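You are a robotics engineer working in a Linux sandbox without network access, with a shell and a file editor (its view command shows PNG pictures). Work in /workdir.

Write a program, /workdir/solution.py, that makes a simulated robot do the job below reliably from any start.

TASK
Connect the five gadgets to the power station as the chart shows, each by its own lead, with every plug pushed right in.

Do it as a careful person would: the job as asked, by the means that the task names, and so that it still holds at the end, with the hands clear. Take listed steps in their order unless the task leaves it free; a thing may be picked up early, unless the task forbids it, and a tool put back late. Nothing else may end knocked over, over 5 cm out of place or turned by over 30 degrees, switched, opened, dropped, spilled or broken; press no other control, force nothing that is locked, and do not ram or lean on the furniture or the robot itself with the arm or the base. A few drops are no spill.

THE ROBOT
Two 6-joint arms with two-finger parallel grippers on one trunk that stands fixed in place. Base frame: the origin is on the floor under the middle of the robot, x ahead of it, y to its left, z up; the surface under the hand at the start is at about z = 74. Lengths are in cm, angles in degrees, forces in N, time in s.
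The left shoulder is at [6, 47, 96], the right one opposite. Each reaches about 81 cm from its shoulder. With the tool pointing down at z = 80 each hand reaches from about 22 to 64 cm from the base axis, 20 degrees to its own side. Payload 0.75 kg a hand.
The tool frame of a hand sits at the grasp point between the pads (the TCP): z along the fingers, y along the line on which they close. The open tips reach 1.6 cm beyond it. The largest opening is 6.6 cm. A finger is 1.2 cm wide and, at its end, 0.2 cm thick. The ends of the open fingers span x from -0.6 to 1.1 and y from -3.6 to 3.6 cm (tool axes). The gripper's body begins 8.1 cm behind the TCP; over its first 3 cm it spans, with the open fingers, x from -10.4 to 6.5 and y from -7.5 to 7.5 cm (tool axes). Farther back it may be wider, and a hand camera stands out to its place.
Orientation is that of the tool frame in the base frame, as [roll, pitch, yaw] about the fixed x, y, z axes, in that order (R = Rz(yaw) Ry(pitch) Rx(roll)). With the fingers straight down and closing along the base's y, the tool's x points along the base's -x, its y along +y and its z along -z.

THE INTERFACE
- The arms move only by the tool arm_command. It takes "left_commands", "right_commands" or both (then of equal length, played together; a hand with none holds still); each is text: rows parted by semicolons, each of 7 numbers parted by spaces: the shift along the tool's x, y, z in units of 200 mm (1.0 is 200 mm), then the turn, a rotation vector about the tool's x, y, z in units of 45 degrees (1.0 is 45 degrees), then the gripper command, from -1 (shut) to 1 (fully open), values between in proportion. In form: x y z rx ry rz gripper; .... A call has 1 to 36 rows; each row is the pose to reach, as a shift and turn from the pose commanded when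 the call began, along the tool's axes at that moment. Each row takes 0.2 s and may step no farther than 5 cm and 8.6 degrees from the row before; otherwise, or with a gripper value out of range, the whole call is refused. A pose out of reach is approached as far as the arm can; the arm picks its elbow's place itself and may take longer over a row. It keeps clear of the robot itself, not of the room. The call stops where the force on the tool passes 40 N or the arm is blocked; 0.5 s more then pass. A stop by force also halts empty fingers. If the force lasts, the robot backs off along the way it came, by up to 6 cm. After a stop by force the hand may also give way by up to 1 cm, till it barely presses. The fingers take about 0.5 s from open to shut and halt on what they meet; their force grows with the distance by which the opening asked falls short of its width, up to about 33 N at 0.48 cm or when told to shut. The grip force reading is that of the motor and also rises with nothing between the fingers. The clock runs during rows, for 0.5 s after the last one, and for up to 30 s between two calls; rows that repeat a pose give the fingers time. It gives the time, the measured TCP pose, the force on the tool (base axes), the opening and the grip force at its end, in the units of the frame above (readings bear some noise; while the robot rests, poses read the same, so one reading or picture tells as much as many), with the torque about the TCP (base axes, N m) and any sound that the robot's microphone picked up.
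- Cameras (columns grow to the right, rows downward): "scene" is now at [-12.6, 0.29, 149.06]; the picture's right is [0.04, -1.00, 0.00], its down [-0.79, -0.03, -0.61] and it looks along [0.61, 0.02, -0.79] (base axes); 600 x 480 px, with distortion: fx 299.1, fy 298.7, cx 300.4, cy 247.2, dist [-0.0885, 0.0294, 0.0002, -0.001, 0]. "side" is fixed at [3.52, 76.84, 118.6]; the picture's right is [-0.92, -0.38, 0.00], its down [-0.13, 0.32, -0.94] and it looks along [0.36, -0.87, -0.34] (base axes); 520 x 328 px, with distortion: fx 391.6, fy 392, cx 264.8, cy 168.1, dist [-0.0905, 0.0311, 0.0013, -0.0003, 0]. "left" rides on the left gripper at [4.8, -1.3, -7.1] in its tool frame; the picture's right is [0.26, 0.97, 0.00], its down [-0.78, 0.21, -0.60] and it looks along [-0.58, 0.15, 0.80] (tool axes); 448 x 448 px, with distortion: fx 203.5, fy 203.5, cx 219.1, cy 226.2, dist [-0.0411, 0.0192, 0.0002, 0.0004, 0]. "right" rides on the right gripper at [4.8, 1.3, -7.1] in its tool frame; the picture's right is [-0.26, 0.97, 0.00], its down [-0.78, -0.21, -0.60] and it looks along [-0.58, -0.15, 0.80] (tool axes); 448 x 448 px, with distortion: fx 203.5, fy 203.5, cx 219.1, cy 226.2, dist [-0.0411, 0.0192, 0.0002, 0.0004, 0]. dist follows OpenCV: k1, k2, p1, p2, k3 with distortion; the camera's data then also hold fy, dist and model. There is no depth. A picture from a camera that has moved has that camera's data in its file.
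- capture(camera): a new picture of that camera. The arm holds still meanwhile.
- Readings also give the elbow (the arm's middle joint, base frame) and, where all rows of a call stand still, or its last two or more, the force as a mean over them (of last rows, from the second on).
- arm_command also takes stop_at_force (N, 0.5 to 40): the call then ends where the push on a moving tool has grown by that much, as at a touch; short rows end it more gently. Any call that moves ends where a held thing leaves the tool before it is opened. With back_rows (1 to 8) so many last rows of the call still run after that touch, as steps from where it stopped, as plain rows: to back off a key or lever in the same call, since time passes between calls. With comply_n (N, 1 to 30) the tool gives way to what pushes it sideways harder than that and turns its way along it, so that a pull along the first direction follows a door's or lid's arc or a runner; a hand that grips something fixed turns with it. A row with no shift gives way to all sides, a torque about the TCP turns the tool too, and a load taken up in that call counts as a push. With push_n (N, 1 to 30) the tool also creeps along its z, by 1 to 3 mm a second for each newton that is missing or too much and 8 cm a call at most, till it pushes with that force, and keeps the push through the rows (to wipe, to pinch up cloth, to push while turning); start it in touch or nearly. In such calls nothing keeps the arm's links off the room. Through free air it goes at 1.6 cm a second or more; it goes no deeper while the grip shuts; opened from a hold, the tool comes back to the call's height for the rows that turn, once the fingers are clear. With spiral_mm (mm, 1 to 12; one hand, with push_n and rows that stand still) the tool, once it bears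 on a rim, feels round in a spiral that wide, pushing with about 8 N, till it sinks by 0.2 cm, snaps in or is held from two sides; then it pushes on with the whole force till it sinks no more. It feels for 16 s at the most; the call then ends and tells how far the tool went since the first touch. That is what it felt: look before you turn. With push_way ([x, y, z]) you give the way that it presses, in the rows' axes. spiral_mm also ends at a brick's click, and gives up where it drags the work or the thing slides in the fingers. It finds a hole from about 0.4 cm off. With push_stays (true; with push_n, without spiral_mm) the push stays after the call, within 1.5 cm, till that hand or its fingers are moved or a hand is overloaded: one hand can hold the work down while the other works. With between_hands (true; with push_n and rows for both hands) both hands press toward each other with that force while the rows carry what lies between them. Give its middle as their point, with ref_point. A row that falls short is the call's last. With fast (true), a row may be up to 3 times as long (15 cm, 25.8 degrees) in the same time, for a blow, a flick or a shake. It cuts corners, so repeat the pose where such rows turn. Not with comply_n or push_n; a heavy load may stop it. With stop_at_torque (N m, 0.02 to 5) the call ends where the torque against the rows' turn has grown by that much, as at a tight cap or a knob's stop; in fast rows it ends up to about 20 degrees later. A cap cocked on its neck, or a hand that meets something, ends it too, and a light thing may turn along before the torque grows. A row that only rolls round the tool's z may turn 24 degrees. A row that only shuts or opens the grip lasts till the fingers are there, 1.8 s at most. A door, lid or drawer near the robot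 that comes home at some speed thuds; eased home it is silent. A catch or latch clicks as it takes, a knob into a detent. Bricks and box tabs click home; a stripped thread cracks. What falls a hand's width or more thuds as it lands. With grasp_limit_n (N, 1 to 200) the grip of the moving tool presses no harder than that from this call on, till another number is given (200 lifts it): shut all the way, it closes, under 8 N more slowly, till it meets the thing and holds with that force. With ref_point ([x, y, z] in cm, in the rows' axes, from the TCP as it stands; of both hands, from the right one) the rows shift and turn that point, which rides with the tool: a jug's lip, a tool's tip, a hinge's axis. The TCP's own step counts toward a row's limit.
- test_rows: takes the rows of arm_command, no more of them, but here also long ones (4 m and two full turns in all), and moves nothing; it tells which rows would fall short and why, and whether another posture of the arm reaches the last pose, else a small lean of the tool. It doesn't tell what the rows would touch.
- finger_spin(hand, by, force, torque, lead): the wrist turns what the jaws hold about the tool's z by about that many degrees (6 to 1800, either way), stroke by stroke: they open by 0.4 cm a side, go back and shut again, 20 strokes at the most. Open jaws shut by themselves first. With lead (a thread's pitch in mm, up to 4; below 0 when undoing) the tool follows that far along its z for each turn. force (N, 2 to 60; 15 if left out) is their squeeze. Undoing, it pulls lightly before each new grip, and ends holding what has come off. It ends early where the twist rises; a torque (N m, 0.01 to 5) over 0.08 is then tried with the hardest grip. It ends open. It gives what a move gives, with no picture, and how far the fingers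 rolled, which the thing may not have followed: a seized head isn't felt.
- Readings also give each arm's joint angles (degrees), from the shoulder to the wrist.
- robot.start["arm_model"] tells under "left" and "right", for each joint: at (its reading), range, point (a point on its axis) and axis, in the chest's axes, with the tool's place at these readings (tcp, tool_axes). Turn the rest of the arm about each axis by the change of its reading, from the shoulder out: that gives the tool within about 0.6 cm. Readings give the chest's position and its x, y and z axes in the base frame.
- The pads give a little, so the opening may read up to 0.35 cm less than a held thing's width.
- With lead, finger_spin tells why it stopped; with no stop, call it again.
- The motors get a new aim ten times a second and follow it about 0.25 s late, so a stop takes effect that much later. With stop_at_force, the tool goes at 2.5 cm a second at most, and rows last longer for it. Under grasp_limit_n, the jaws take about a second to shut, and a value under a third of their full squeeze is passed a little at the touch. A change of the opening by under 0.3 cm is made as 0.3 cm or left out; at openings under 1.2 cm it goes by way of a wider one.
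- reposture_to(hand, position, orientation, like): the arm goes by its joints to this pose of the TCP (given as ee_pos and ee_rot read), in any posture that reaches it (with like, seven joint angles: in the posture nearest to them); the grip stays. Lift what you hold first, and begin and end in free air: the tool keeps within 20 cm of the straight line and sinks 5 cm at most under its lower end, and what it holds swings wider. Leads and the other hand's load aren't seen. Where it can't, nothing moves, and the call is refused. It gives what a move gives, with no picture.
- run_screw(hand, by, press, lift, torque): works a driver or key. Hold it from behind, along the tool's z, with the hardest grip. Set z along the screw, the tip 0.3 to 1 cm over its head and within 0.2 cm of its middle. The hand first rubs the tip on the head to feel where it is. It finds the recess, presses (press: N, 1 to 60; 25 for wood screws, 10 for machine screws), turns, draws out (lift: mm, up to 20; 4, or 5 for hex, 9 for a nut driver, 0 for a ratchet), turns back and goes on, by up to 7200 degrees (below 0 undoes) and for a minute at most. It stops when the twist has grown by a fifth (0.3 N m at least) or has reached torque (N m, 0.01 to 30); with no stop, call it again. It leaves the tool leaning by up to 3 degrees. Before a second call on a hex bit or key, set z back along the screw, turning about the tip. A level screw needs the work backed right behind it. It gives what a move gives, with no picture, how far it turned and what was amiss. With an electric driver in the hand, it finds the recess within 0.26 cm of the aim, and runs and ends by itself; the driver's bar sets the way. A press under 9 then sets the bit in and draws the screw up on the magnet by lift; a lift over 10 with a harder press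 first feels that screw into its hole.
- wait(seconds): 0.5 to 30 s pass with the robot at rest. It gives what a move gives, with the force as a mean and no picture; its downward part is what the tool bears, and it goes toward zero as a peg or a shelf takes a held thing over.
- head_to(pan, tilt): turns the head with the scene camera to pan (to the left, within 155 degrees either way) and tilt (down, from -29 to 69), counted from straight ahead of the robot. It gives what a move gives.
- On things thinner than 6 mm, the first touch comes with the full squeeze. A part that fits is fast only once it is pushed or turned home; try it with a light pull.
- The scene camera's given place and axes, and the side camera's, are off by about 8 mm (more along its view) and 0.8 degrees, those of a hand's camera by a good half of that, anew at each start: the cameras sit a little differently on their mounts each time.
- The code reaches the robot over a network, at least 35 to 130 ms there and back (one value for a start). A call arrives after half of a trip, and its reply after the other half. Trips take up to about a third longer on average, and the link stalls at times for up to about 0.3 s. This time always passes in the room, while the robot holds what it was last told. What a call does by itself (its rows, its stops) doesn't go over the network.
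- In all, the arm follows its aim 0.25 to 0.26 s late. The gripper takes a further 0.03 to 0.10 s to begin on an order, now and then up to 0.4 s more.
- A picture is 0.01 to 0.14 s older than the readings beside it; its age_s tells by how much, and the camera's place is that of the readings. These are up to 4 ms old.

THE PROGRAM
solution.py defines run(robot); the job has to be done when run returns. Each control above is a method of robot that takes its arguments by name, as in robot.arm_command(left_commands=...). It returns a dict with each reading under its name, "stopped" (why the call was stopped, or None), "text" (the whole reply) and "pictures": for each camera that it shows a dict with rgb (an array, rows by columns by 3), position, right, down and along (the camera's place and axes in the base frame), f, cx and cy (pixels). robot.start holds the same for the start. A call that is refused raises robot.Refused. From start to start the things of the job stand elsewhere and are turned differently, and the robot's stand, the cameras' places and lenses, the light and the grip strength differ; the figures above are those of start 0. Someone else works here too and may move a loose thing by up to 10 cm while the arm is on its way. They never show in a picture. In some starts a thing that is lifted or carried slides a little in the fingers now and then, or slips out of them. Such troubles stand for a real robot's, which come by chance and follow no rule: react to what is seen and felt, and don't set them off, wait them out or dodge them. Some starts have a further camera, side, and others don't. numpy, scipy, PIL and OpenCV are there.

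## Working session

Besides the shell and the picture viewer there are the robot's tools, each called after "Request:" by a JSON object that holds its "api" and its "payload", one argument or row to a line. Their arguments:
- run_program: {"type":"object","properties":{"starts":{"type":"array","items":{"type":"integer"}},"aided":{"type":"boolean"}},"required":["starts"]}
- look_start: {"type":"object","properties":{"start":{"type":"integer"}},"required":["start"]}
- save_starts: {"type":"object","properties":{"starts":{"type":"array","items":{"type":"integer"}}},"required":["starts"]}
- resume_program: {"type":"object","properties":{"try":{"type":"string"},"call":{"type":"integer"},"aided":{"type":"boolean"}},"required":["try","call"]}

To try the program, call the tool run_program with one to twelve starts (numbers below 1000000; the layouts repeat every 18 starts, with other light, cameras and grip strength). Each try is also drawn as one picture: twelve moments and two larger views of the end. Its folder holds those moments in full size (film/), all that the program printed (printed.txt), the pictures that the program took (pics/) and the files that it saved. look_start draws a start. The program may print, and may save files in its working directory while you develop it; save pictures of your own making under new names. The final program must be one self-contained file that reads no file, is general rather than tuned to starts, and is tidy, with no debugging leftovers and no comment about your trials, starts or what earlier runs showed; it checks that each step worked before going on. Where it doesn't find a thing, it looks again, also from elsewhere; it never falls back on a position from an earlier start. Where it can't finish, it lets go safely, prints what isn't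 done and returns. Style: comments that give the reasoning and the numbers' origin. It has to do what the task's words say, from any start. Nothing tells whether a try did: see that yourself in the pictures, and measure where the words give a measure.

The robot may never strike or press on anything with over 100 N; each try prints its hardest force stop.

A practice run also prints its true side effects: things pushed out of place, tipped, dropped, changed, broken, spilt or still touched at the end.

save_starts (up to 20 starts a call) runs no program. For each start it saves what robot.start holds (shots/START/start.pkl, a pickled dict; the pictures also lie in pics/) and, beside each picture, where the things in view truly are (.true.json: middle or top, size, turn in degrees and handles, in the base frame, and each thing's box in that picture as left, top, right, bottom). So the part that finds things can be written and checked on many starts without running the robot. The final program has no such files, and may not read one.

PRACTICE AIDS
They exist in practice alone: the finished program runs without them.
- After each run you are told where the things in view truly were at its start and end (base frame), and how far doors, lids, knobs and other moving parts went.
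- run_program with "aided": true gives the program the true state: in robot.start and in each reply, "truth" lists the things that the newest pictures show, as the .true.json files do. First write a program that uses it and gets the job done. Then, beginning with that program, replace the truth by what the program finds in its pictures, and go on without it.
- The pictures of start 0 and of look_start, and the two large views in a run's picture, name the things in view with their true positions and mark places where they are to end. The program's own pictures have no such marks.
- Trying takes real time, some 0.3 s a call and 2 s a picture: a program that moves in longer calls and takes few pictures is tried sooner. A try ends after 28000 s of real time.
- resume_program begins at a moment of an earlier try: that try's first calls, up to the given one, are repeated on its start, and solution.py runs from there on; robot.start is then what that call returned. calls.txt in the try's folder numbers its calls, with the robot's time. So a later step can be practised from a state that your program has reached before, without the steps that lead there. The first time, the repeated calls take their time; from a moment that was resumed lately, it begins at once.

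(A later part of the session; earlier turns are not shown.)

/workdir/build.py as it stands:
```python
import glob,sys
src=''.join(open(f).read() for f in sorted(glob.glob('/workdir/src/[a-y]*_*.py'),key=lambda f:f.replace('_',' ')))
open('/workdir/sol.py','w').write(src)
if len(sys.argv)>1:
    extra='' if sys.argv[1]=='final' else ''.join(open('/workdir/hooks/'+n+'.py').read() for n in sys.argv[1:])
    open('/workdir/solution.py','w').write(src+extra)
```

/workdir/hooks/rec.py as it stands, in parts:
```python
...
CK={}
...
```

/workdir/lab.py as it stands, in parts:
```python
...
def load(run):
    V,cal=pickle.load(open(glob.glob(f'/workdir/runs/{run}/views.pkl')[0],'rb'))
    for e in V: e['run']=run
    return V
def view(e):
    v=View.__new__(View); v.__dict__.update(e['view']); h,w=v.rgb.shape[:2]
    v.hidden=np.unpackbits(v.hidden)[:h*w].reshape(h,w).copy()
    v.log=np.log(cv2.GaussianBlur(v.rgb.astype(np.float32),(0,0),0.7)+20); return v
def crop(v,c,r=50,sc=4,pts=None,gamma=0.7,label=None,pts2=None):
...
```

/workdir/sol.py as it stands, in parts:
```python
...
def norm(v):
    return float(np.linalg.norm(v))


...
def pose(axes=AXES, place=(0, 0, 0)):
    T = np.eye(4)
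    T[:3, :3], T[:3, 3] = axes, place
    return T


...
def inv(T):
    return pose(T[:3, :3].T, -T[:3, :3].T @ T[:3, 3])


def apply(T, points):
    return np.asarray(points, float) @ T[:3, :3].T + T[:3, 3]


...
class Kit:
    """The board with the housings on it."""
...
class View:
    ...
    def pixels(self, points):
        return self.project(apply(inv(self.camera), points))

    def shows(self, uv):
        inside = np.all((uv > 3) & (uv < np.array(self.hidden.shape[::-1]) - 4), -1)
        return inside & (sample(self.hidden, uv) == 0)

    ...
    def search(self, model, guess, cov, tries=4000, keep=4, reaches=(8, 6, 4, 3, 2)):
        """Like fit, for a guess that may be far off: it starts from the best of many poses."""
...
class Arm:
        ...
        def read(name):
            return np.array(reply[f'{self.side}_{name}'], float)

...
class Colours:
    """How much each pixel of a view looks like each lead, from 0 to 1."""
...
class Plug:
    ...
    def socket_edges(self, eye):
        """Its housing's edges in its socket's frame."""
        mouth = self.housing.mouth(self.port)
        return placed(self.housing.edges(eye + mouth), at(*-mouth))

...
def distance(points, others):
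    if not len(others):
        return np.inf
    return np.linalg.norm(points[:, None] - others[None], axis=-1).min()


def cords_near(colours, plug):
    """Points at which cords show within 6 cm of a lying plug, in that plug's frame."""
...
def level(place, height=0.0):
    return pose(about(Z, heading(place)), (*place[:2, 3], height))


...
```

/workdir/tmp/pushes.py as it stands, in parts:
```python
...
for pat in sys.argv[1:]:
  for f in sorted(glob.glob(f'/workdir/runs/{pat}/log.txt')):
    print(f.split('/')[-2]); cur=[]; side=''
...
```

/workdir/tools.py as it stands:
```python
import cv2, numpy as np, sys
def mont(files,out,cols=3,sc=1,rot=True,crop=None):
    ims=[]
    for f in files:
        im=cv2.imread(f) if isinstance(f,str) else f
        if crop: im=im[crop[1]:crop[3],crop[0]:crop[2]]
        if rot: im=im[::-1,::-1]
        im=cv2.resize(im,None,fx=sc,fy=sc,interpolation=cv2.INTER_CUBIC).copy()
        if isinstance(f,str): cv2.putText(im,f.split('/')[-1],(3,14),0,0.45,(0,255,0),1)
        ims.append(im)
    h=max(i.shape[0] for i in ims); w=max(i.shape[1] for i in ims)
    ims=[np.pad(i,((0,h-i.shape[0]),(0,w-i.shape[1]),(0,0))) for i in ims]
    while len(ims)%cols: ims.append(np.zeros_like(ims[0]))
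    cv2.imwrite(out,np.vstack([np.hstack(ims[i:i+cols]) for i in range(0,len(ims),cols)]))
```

```bash
cd /workdir; grep -v "nudge\|patch" runs/024_start0/log.txt | awk -F'[][]' '$2>=100 && $2<=128' | cut -c1-130; cat > tmp/ss.py <<'E'
# show socket views with the fitted housing edges
from lab import *
run,a,b=sys.argv[1],int(sys.argv[2]),int(sys.argv[3]); ims=[]; kit=Kit()
for e in load(run):
    if a<=e['n']<=b and e['tag']=='socket':
        v=view(e); T=e['socket']; h=min(kit.housings,key=lambda h:abs(h.pose[1,3]-T[1,3])-h.size[1]/2)
        p=Plug('red',h,int(round(3-(T[1,3]-h.pose[1,3])/3.8)) if h.kind=='wide' else 3)
        pts=v.pixels(apply(T,p.socket_edges(apply(inv(T),v.camera[:3,3]))[:,:3])); pts=pts[v.shows(pts)]
        ims.append(crop(v,(224,170),170,1.2,pts,label=f"{e['n']} {e['tag']}"))
mont(ims[:12],'tmp/b.png',4,1,rot=False)
E
./py tmp/ss.py 024_start0 100 185; cat runs/024*/log.txt | grep " socket " | awk '$4>0{s=$3/$4; if (s<0.55) printf "%s %s/%s  ", $1,$3,$4}'; echo; cat runs/024*/log.txt | grep " cords " | awk '$7<2.2{printf "%s %s %s %s %s | ",$1,$3,$4,$6,$7}'; echo;  cat runs/024*/log.txt | grep " inspect " | awk '{printf "%s%s %s/%s %s | ",substr($3,1,2),substr($4,1,1),$6,$7,$8}'
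```

```text
[101] board 78 141 [-0.03  0.05  0.09  0.29 -0.02 -0.1 ]
[101] spot err [-0.01  0.1  -0.01] -1 90 [74.9, 76.1]
[101] direct red small plug right 15 0.0
[103] board 80 149 [-0.06  0.09  0.04  0.2   0.19 -0.08]
[103] socket 31 54 [-0.23  0.03  0.14 -0.    0.03 -0.12] [0.05 0.02 0.05]
[107] floor [-2.5   0.01] -0.25 -0.39
[110] board 60 136 [-0.09 -0.04  0.   -0.04 -0.03  0.08]
[110] spot err [ 0.02  0.07 -0.01] -1 90 [74.9, 76.1]
[110] cords red small plug 0 5.19
[113] low 30 46 [ 0.01 -0.06 -0.02 -3.53  0.02 -0.42] err [ 0.02  0.07 -0.01] -1 90 [74.9, 76.1]
[119] grip 0.26 -0.09 -0.1 1.19 1.08
[121] held 24 26 30 1.03 [ 0.13  0.01 -0.   -0.   -0.01 -0.04] err [ 0.18 -0.06 -0.07] 1.7
[128] socket 3 25 [-0.1  -0.05 -0.22 -0.01 -0.07 -0.18] [0.13 0.04 0.04]
[128] Setback the fan is not where it was
[128] 3/25  [163] 9/22  [706] 22/42  [790] 19/39  [810] 18/35  [1136] 17/35  [295] 21/42  [537] 4/9  [542] 3/8  [547] 0/4  [434] 6/11  [439] 5/10  [444] 6/12  [994] 18/36  [1004] 16/32  [1012] 19/35  [1056] 3/10  
[54] purple small 0 0.83 | [280] black small 1 0.8 | [423] yellow wide 4 1.38 | [604] white small 0 1.15 | [687] purple wide 0 0.95 | [85] purple wide 14 1.26 | [328] black small 11 0.81 | [442] red wide 12 0.97 | [671] white wide 0 1.04 | [701] white wide 1 0.69 | [737] white wide 0 0.69 | [786] white small 0 1.17 | [1076] purple small 0 2.12 | [53] purple small 0 1.22 | [275] red wide 0 0.78 | [721] white small 0 1.21 | [53] purple small 0 0.84 | [84] purple wide 0 2.05 | [235] red wide 0 0.8 | [265] red wide 0 0.91 | [347] black small 0 2.11 | [366] black small 0 0.67 | [812] white small 0 2.07 | [83] purple wide 0 2.01 | [365] black small 8 0.74 | [383] black small 1 1.46 | [416] black small 0 1.16 | [841] white small 0 1.21 | [866] white small 0 0.73 |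 [85] purple wide 0 1.61 | [404] black small 9 0.74 | [434] black small 9 1.02 | [526] red wide 0 1.27 | [548] red wide 8 0.81 | [566] red wide 7 0.68 | [584] red wide 11 0.7 | [602] red wide 7 0.69 | [620] red wide 12 0.82 | [866] white small 0 1.02 | [923] white small 0 1.4 | [949] white small 2 0.83 | [975] white small 0 1.66 | [1038] black small 0 1.01 | 
rew 43/51 0.05 | res 18/42 0.0 | yew 33/51 -0.06 | yes 45/49 -0.07 | blw 42/51 0.05 | bls 19/42 0.06 | whw 16/44 -0.15 | whs 33/43 -0.04 | puw 31/52 0.06 | pus 35/50 -0.04 | rew 9/51 0.08 | res 37/41 -0.1 | blw 29/51 -0.08 | puw 33/51 -0.0 | res 36/40 -0.04 | yew 25/51 0.05 | yes 45/49 -0.07 | blw 30/51 -0.03 | whw 22/43 0.11 | whs 29/43 -0.0 | puw 26/49 0.12 | pus 44/49 -0.12 | rew 39/51 0.03 | res 30/42 -0.04 | yew 34/51 0.02 | yes 46/51 -0.04 | blw 38/51 0.0 | bls 20/42 0.03 | whw 30/45 0.07 | whs 42/44 -0.01 | puw 37/52 0.01 | pus 42/50 -0.11 | rew 31/51 0.15 | res 34/42 0.15 | yew 29/49 0.15 | yes 43/50 -0.08 | blw 31/49 0.11 | bls 25/41 0.02 | whw 21/44 0.12 | whs 41/44 -0.03 | puw 31/51 0.01 | pus 40/50 -0.14 | rew 35/51 0.06 | res 31/42 -0.12 | yew 37/51 -0.03 | yes 44/50 -0.03 | blw 21/51 0.1 | bls 25/42 0.07 | whw 37/44 0.07 | puw 26/51 0.12 | pus 42/50 -0.09 | rew 7/53 0.03 | res 22/42 0.02 | blw 43/51 -0.0 | puw 36/51 -0.06 | res 31/41 -0.09 | yew 34/52 0.04 | yes 23/49 -0.67 | blw 35/51 0.02 | bls 21/42 -0.04 | whw 32/45 0.09 | whs 44/44 0.01 | puw 41/51 -0.05 | pus 37/50 -0.1 | 
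```

View /workdir/tmp/b.png

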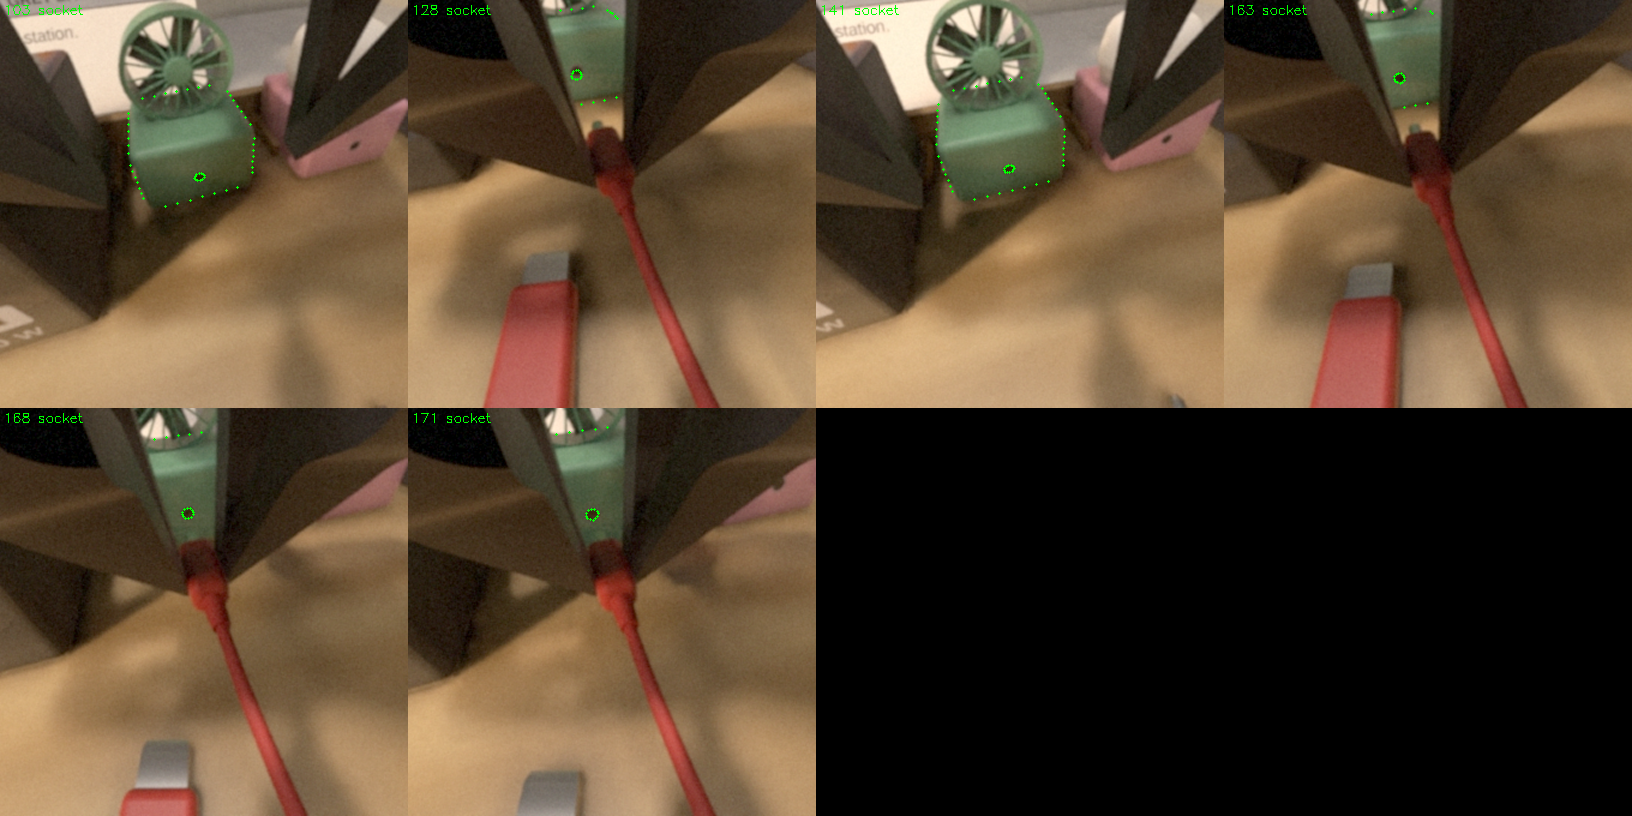

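```bash
cd /workdir; cat lab.py | head -40; cat > tmp/cn.py <<'E'
from lab import *
import sol,glob,os
kit=Kit(); ims=[]
for run in sys.argv[2:]:
  L=open(f'runs/{run}/log.txt').read(); import re
  ns={int(m) for m in re.findall(r'\[(\d+)\] cords',L)}
  for e in load(run):
    if e['tag']=='spot' and e['n'] in ns:
        v=view(e); v.hidden=v.hidden.copy()
        h=next(h for h in kit.housings if h.kind==e['kind']); p=Plug(e['plug'].split()[0],h); p.pose=e['ppose']
        c=cords_near(Colours(v,kit),p); d=distance(np.outer([-1.2,-.6,0,.6,1.2,2.0],(1,0)),c)-p.width/2
        if d<float(sys.argv[1]):
            pts=v.pixels(apply(level(p.pose,0.5),np.c_[c,np.zeros(len(c))]))
            ims.append(crop(v,v.pixels(p.pose[:3,3]),70,1.6,pts,label=f"{run[-2:]} {e['n']} {d:.2f}"))
print(len(ims)); mont(ims[:42],'tmp/b.png',7,1,rot=False)
E
python3 build.py; ./py tmp/cn.py 1.0 024_start0 024_start1 024_start12 024_start5 024_start6 024_start7
```

```text
import sys; sys.path.insert(0,'/workdir')
import importlib, sol
from sol import *
import pickle, glob, time
from tools import mont
np.set_printoptions(precision=2,suppress=True,linewidth=170)
def load(run):
    V,cal=pickle.load(open(glob.glob(f'/workdir/runs/{run}/views.pkl')[0],'rb'))
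    for e in V: e['run']=run
    return V
def view(e):
    v=View.__new__(View); v.__dict__.update(e['view']); h,w=v.rgb.shape[:2]
    v.hidden=np.unpackbits(v.hidden)[:h*w].reshape(h,w).copy()
    v.log=np.log(cv2.GaussianBlur(v.rgb.astype(np.float32),(0,0),0.7)+20); return v
def crop(v,c,r=50,sc=4,pts=None,gamma=0.7,label=None,pts2=None):
    c=np.round(c).astype(int); im=np.pad(v.rgb,((300,300),(300,300),(0,0)))[c[1]+300-r:c[1]+300+r,c[0]+300-r:c[0]+300+r]
    im=cv2.resize((255*(im[:,:,::-1]/255.)**gamma).astype(np.uint8),None,fx=sc,fy=sc,interpolation=cv2.INTER_CUBIC)
    for P,col in ((pts,(0,255,0)),(pts2,(255,255,0))):
        if P is not None:
            for p in P: cv2.circle(im,tuple(np.round((p-c+r+.5)*sc-.5).astype(int)),1,col,-1)
    im=im[::-1,::-1].copy()
    if label: cv2.putText(im,label,(3,14),0,0.45,(0,255,0),1)
    return im
HOME=[('yellow','wide',29.9),('yellow','flat',24.1),('black','wide',16.4),('black','barrel',10.6),('purple','wide',2.9),('purple','flat',-2.9),('red','wide',-10.6),('red','barrel',-16.4),('white','wide',-24.1),('white','flat',-29.9)]
def top(e,per=6,x0=-21,x1=17,y=40,label=None):
    v=view(e); xs=np.arange(x1,x0,-1/per); ys=np.arange(y,-y,-1/per)
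    P=np.stack(np.meshgrid(xs,ys,[0.3],indexing='ij'),-1)[:,:,0]; uv=v.pixels(P)
    im=sample(v.rgb,uv)[...,::-1]*((apply(inv(v.camera),P)[...,2]>2)[...,None]); im=(255*(im/255.)**0.85).astype(np.uint8).copy()
    cv2.putText(im,label or str(e['n']),(3,14),0,0.45,(0,0,0),2); return im
def tops(run,out='tmp/b.png',cols=3,sel=slice(None),per=6):
    mont([top(e,per) for e in load(run) if e['tag']=='survey'][sel],out,cols,1,rot=False)
27
```

View /workdir/tmp/b.png

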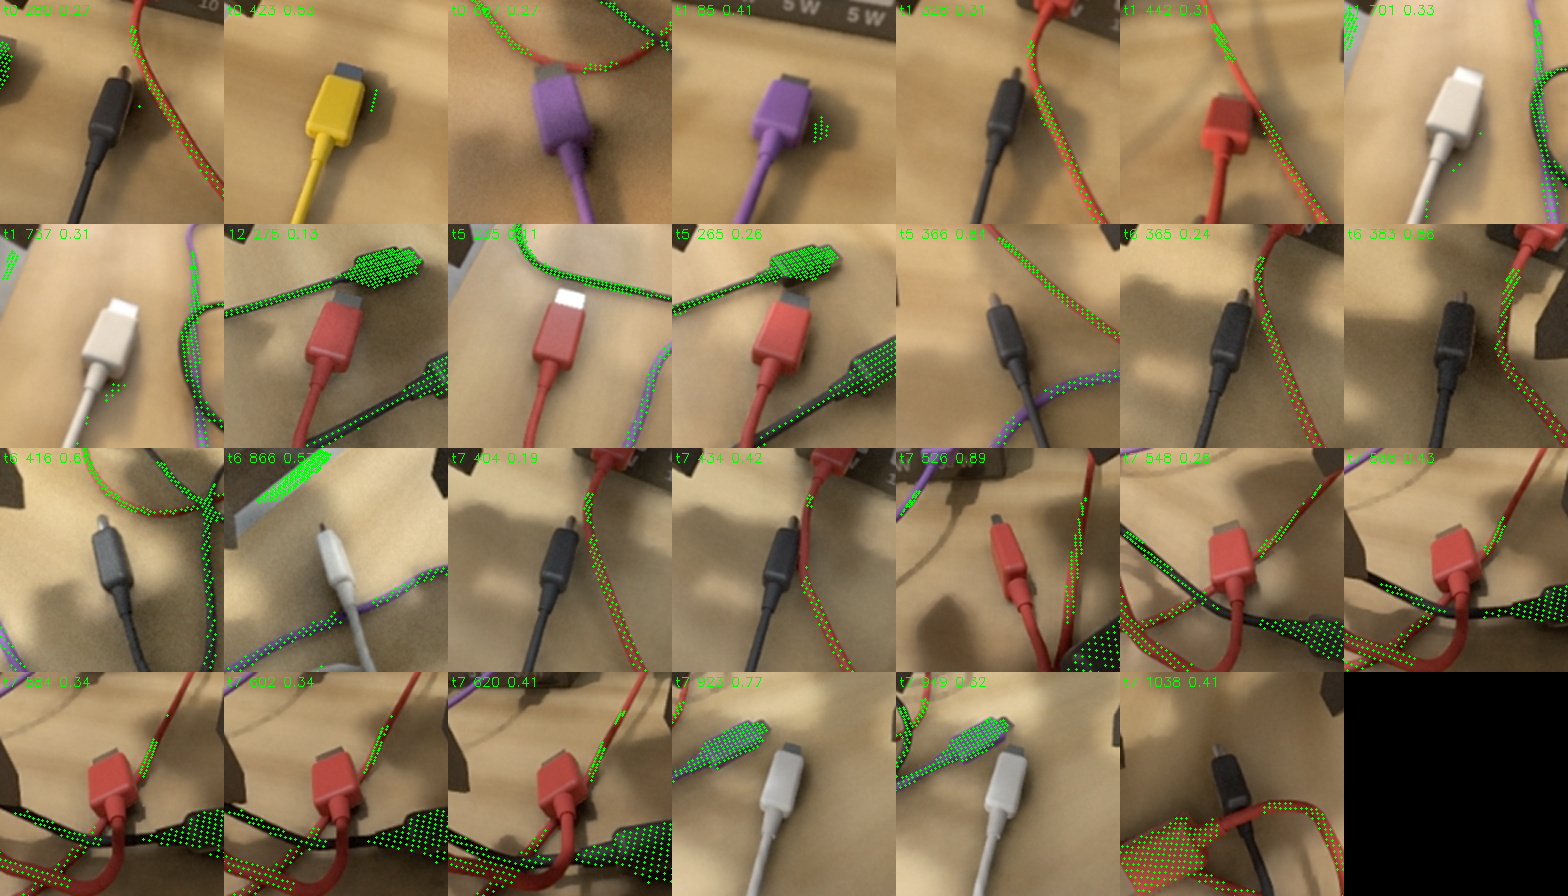

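```bash
cd /workdir; cat > tmp/sw.py <<'E'
from lab import *
import re,os
for pat in sys.argv[1:]:
 for f in sorted(glob.glob(f'runs/{pat}/log.txt')):
    run=f.split('/')[1]; V=load(run); L=open(f).read()
    for m in re.finditer(r'\[(\d+)\] carry (\w+ \w+ plug) (\w+) (\d+) \[(.*?)\]',L):
        n=int(m[1]); p=[float(x) for x in m[5].split()]
        nxt=L[m.end():]; ck=re.search(r'\[(\d+)\] CK',nxt)
        if 'Setback' in nxt[:ck.start()]: continue
        e=[e for e in V if e['tag']=='survey' and e['n']>int(ck[1])]
        if not e: continue
        e=e[0]; B=inv(e['tboard']); mate=m[2].replace('wide','X').replace('small','wide').replace('X','small')
        if m[2] not in e['truth'] or mate not in e['truth']: continue
        t=e['truth'][m[2]]; q=apply(B,t['centre']); o=apply(B,e['truth'][mate]['centre'])
        s=re.search(r'survey.*'+m[2][:2]+('w' if 'wide' in m[2] else '[fb]')+r' (\S+) (\S+)',nxt)
        print(run[4:],n,m[2][:-5],m[3][0],'set',p[0],p[1],p[3],'-> %.0f %.0f z%.2f yaw'%tuple(q),s and s[2],round(t['yaw']+90),'mate %.0f %.0f'%tuple(o[:2]),'bearing %.0f span %.0f'%(np.degrees(np.arctan2(*(q-o)[1::-1])),norm((q-o)[:2])))
E
./py tmp/sw.py '024*' '022*' | sort -k3,4 -s
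```

```text
start0 278 black small l set 1.0 -3.0 -15.0 -> 1 -3 z0.60 yaw -15 -16 mate 1 16 bearing -91 span 19
start1 326 black small l set -6.0 -9.0 -30.0 -> -6 -7 z0.90 yaw -30 -40 mate 6 2 bearing -140 span 15
start12 342 black small r set -8.0 -9.0 0.0 -> -8 -9 z0.70 yaw 0 -7 mate -11 14 bearing -83 span 24
start5 363 black small r set -5.0 -15.0 0.0 -> -4 -15 z0.60 yaw -0 -17 mate -11 13 bearing -77 span 29
start6 381 black small l set -8.0 -8.5 -15.0 -> -9 -4 z0.80 yaw 43 47 mate 7 3 bearing -155 span 17
start7 432 black small l set -5.0 -10.0 -30.0 -> -2 -12 z1.00 yaw -94 130 mate 6 2 bearing -119 span 17
start0 407 black small l set 3.0 1.5 0.0 -> 2 1 z0.70 yaw -1 -2 mate 1 16 bearing -85 span 15
start1 454 black small l set -7.0 -9.0 -30.0 -> -8 -9 z0.70 yaw 122 114 mate 7 3 bearing -140 span 19
start12 319 black wide l set -12.0 13.5 0.0 -> -11 14 z0.40 yaw -175 8 mate -2 11 bearing 158 span 10
start5 320 black wide l set -11.0 13.5 15.0 -> -11 14 z0.40 yaw 15 14 mate -2 11 bearing 163 span 9
start12 333 black wide l set -13.0 13.0 0.0 -> -13 14 z0.40 yaw -58 7 mate -2 11 bearing 163 span 11
start0 52 purple small r set -8.0 -20.0 0.0 -> -8 -20 z0.40 yaw 0 -25 mate 0 2 bearing -111 span 24
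start1 52 purple small l set -14.0 -7.0 0.0 -> -14 -8 z0.40 yaw -0 -43 mate 0 3 bearing -142 span 18
start12 51 purple small r set -15.0 -7.0 0.0 -> -15 -7 z0.40 yaw -0 -42 mate 0 3 bearing -146 span 18
start5 51 purple small r set -14.0 -7.0 0.0 -> -14 -8 z0.40 yaw 0 -50 mate 0 3 bearing -143 span 18
start5 862 purple small l set -15.0 13.0 30.0 -> -16 12 z0.60 yaw 29 -41 mate 7 -5 bearing 144 span 28
start5 887 purple small l set -15.0 4.5 0.0 -> -15 4 z0.60 yaw -0 -2 mate 7 -5 bearing 159 span 24
start6 51 purple small l set -15.0 -7.0 0.0 -> -15 -8 z0.40 yaw -0 -39 mate -0 3 bearing -143 span 19
start6 913 purple small l set -10.0 -8.0 0.0 -> -10 -10 z0.50 yaw -18 -22 mate 7 -5 bearing -163 span 17
start7 52 purple small l set -13.0 -7.0 0.0 -> -12 -8 z0.40 yaw 0 -40 mate 0 3 bearing -139 span 17
start0 50 purple small r set -12.0 -6.0 0.0 -> -11 -7 z0.40 yaw -33 -35 mate 0 3 bearing -139 span 15
start1 50 purple small l set -14.0 -7.0 0.0 -> -14 -8 z0.40 yaw -41 -44 mate 0 3 bearing -143 span 17
start12 50 purple small r set -15.0 -7.0 0.0 -> -15 -8 z0.40 yaw -46 -47 mate 0 3 bearing -146 span 19
start0 76 purple wide r set -11.0 2.5 45.0 -> -11 3 z0.40 yaw 45 43 mate -8 -20 bearing 99 span 23
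start0 196 red wide r set -1.0 3.5 0.0 -> -0 4 z0.40 yaw -0 48 mate 12 -13 bearing 125 span 21
start1 191 red wide r set -8.0 -2.0 0.0 -> -8 -1 z0.60 yaw 0 32 mate 12 -13 bearing 147 span 23
start12 243 red wide r set -3.0 13.0 0.0 -> -3 14 z0.50 yaw 0 51 mate 12 -13 bearing 119 span 30
start5 210 red wide r set -15.0 6.0 45.0 -> -15 7 z0.40 yaw 45 87 mate 12 -13 bearing 142 span 33
start5 233 red wide l set -2.0 13.5 0.0 -> -2 13 z0.50 yaw -0 44 mate 12 -13 bearing 117 span 30
start6 223 red wide r set -8.0 -3.0 0.0 -> -7 -2 z0.40 yaw 0 48 mate 12 -13 bearing 149 span 22
start7 203 red wide r set -7.0 -4.0 0.0 -> -6 -3 z0.60 yaw 0 30 mate 12 -13 bearing 151 span 21
start0 202 red wide r set -7.0 -2.5 0.0 -> -6 -2 z0.50 yaw 40 39 mate 12 -13 bearing 149 span 21
start0 308 red wide r set 2.0 4.0 0.0 -> 2 4 z0.50 yaw 9 10 mate 12 -13 bearing 119 span 20
start1 294 red wide r set -7.0 -4.0 0.0 -> -7 -3 z0.40 yaw 45 46 mate 12 -13 bearing 151 span 21
start12 200 red wide r set -7.0 0.0 -30.0 -> -7 0 z0.50 yaw 19 23 mate 12 -13 bearing 144 span 23
start12 228 red wide r set 1.0 7.0 0.0 -> 1 7 z0.50 yaw 1 4 mate 12 -13 bearing 119 span 23
start0 602 white small r set -8.0 7.5 0.0 -> -7 8 z0.50 yaw 0 56 mate 7 -1 bearing 146 span 17
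start1 784 white small r set -15.0 -13.5 -45.0 -> -15 -14 z0.40 yaw -45 -88 mate 7 -1 bearing -150 span 25
start12 719 white small r set -15.0 13.5 0.0 -> -15 13 z0.70 yaw 0 -52 mate 7 -1 bearing 147 span 26
start5 779 white small r set -15.0 13.0 15.0 -> -14 10 z0.70 yaw -12 -13 mate 7 -1 bearing 152 span 24
start6 839 white small r set -15.0 5.5 45.0 -> -15 4 z0.80 yaw 45 143 mate 7 -1 bearing 166 span 22
start7 840 white small r set -12.0 9.5 45.0 -> -12 10 z0.60 yaw 45 97 mate 7 -1 bearing 150 span 21
start7 863 white small r set -13.0 -14.0 -45.0 -> -13 -13 z0.40 yaw -45 -45 mate 7 -1 bearing -148 span 23
start0 715 white small r set -9.0 6.0 0.0 -> 3 -31 z0.40 yaw -90 -52 mate 7 -1 bearing -98 span 30
start0 738 white small r set -9.0 6.5 0.0 -> 3 -31 z0.40 yaw -90 -52 mate 7 -1 bearing -98 span 30
start0 759 white small r set -9.0 6.0 0.0 -> 3 -31 z0.40 yaw -153 -52 mate 7 -1 bearing -98 span 30
start1 842 white small r set -15.0 -13.5 -45.0 -> -16 -14 z0.40 yaw -85 -88 mate 7 -1 bearing -150 span 26
start12 752 white small r set -15.0 12.5 0.0 -> -15 12 z0.60 yaw -51 -50 mate 7 -1 bearing 150 span 25
start1 669 white wide r set -15.0 -3.5 45.0 -> -15 -3 z0.40 yaw 45 72 mate 0 -29 bearing 120 span 30
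start6 653 white wide r set -8.0 0.5 45.0 -> -8 1 z0.40 yaw 45 62 mate 1 -29 bearing 106 span 31
start1 665 white wide r set -6.0 -10.5 -30.0 -> -6 -10 z0.40 yaw 12 13 mate 0 -29 bearing 107 span 20
start1 693 white wide r set -8.0 -7.5 0.0 -> -8 -7 z0.60 yaw 30 28 mate 0 -29 bearing 110 span 24
start1 721 white wide r set -6.0 -13.0 -30.0 -> -5 -13 z0.40 yaw 9 9 mate 0 -29 bearing 108 span 17
start1 749 white wide r set -7.0 -8.5 -15.0 -> -7 -8 z0.60 yaw 2 2 mate -0 -29 bearing 108 span 22
start12 489 yellow wide l set 0.0 17.0 0.0 -> -0 17 z0.40 yaw -0 -17 mate 1 24 bearing -95 span 7
start12 535 yellow wide l set -13.0 14.0 0.0 -> -12 14 z0.50 yaw -43 -42 mate -7 23 bearing -121 span 11
```

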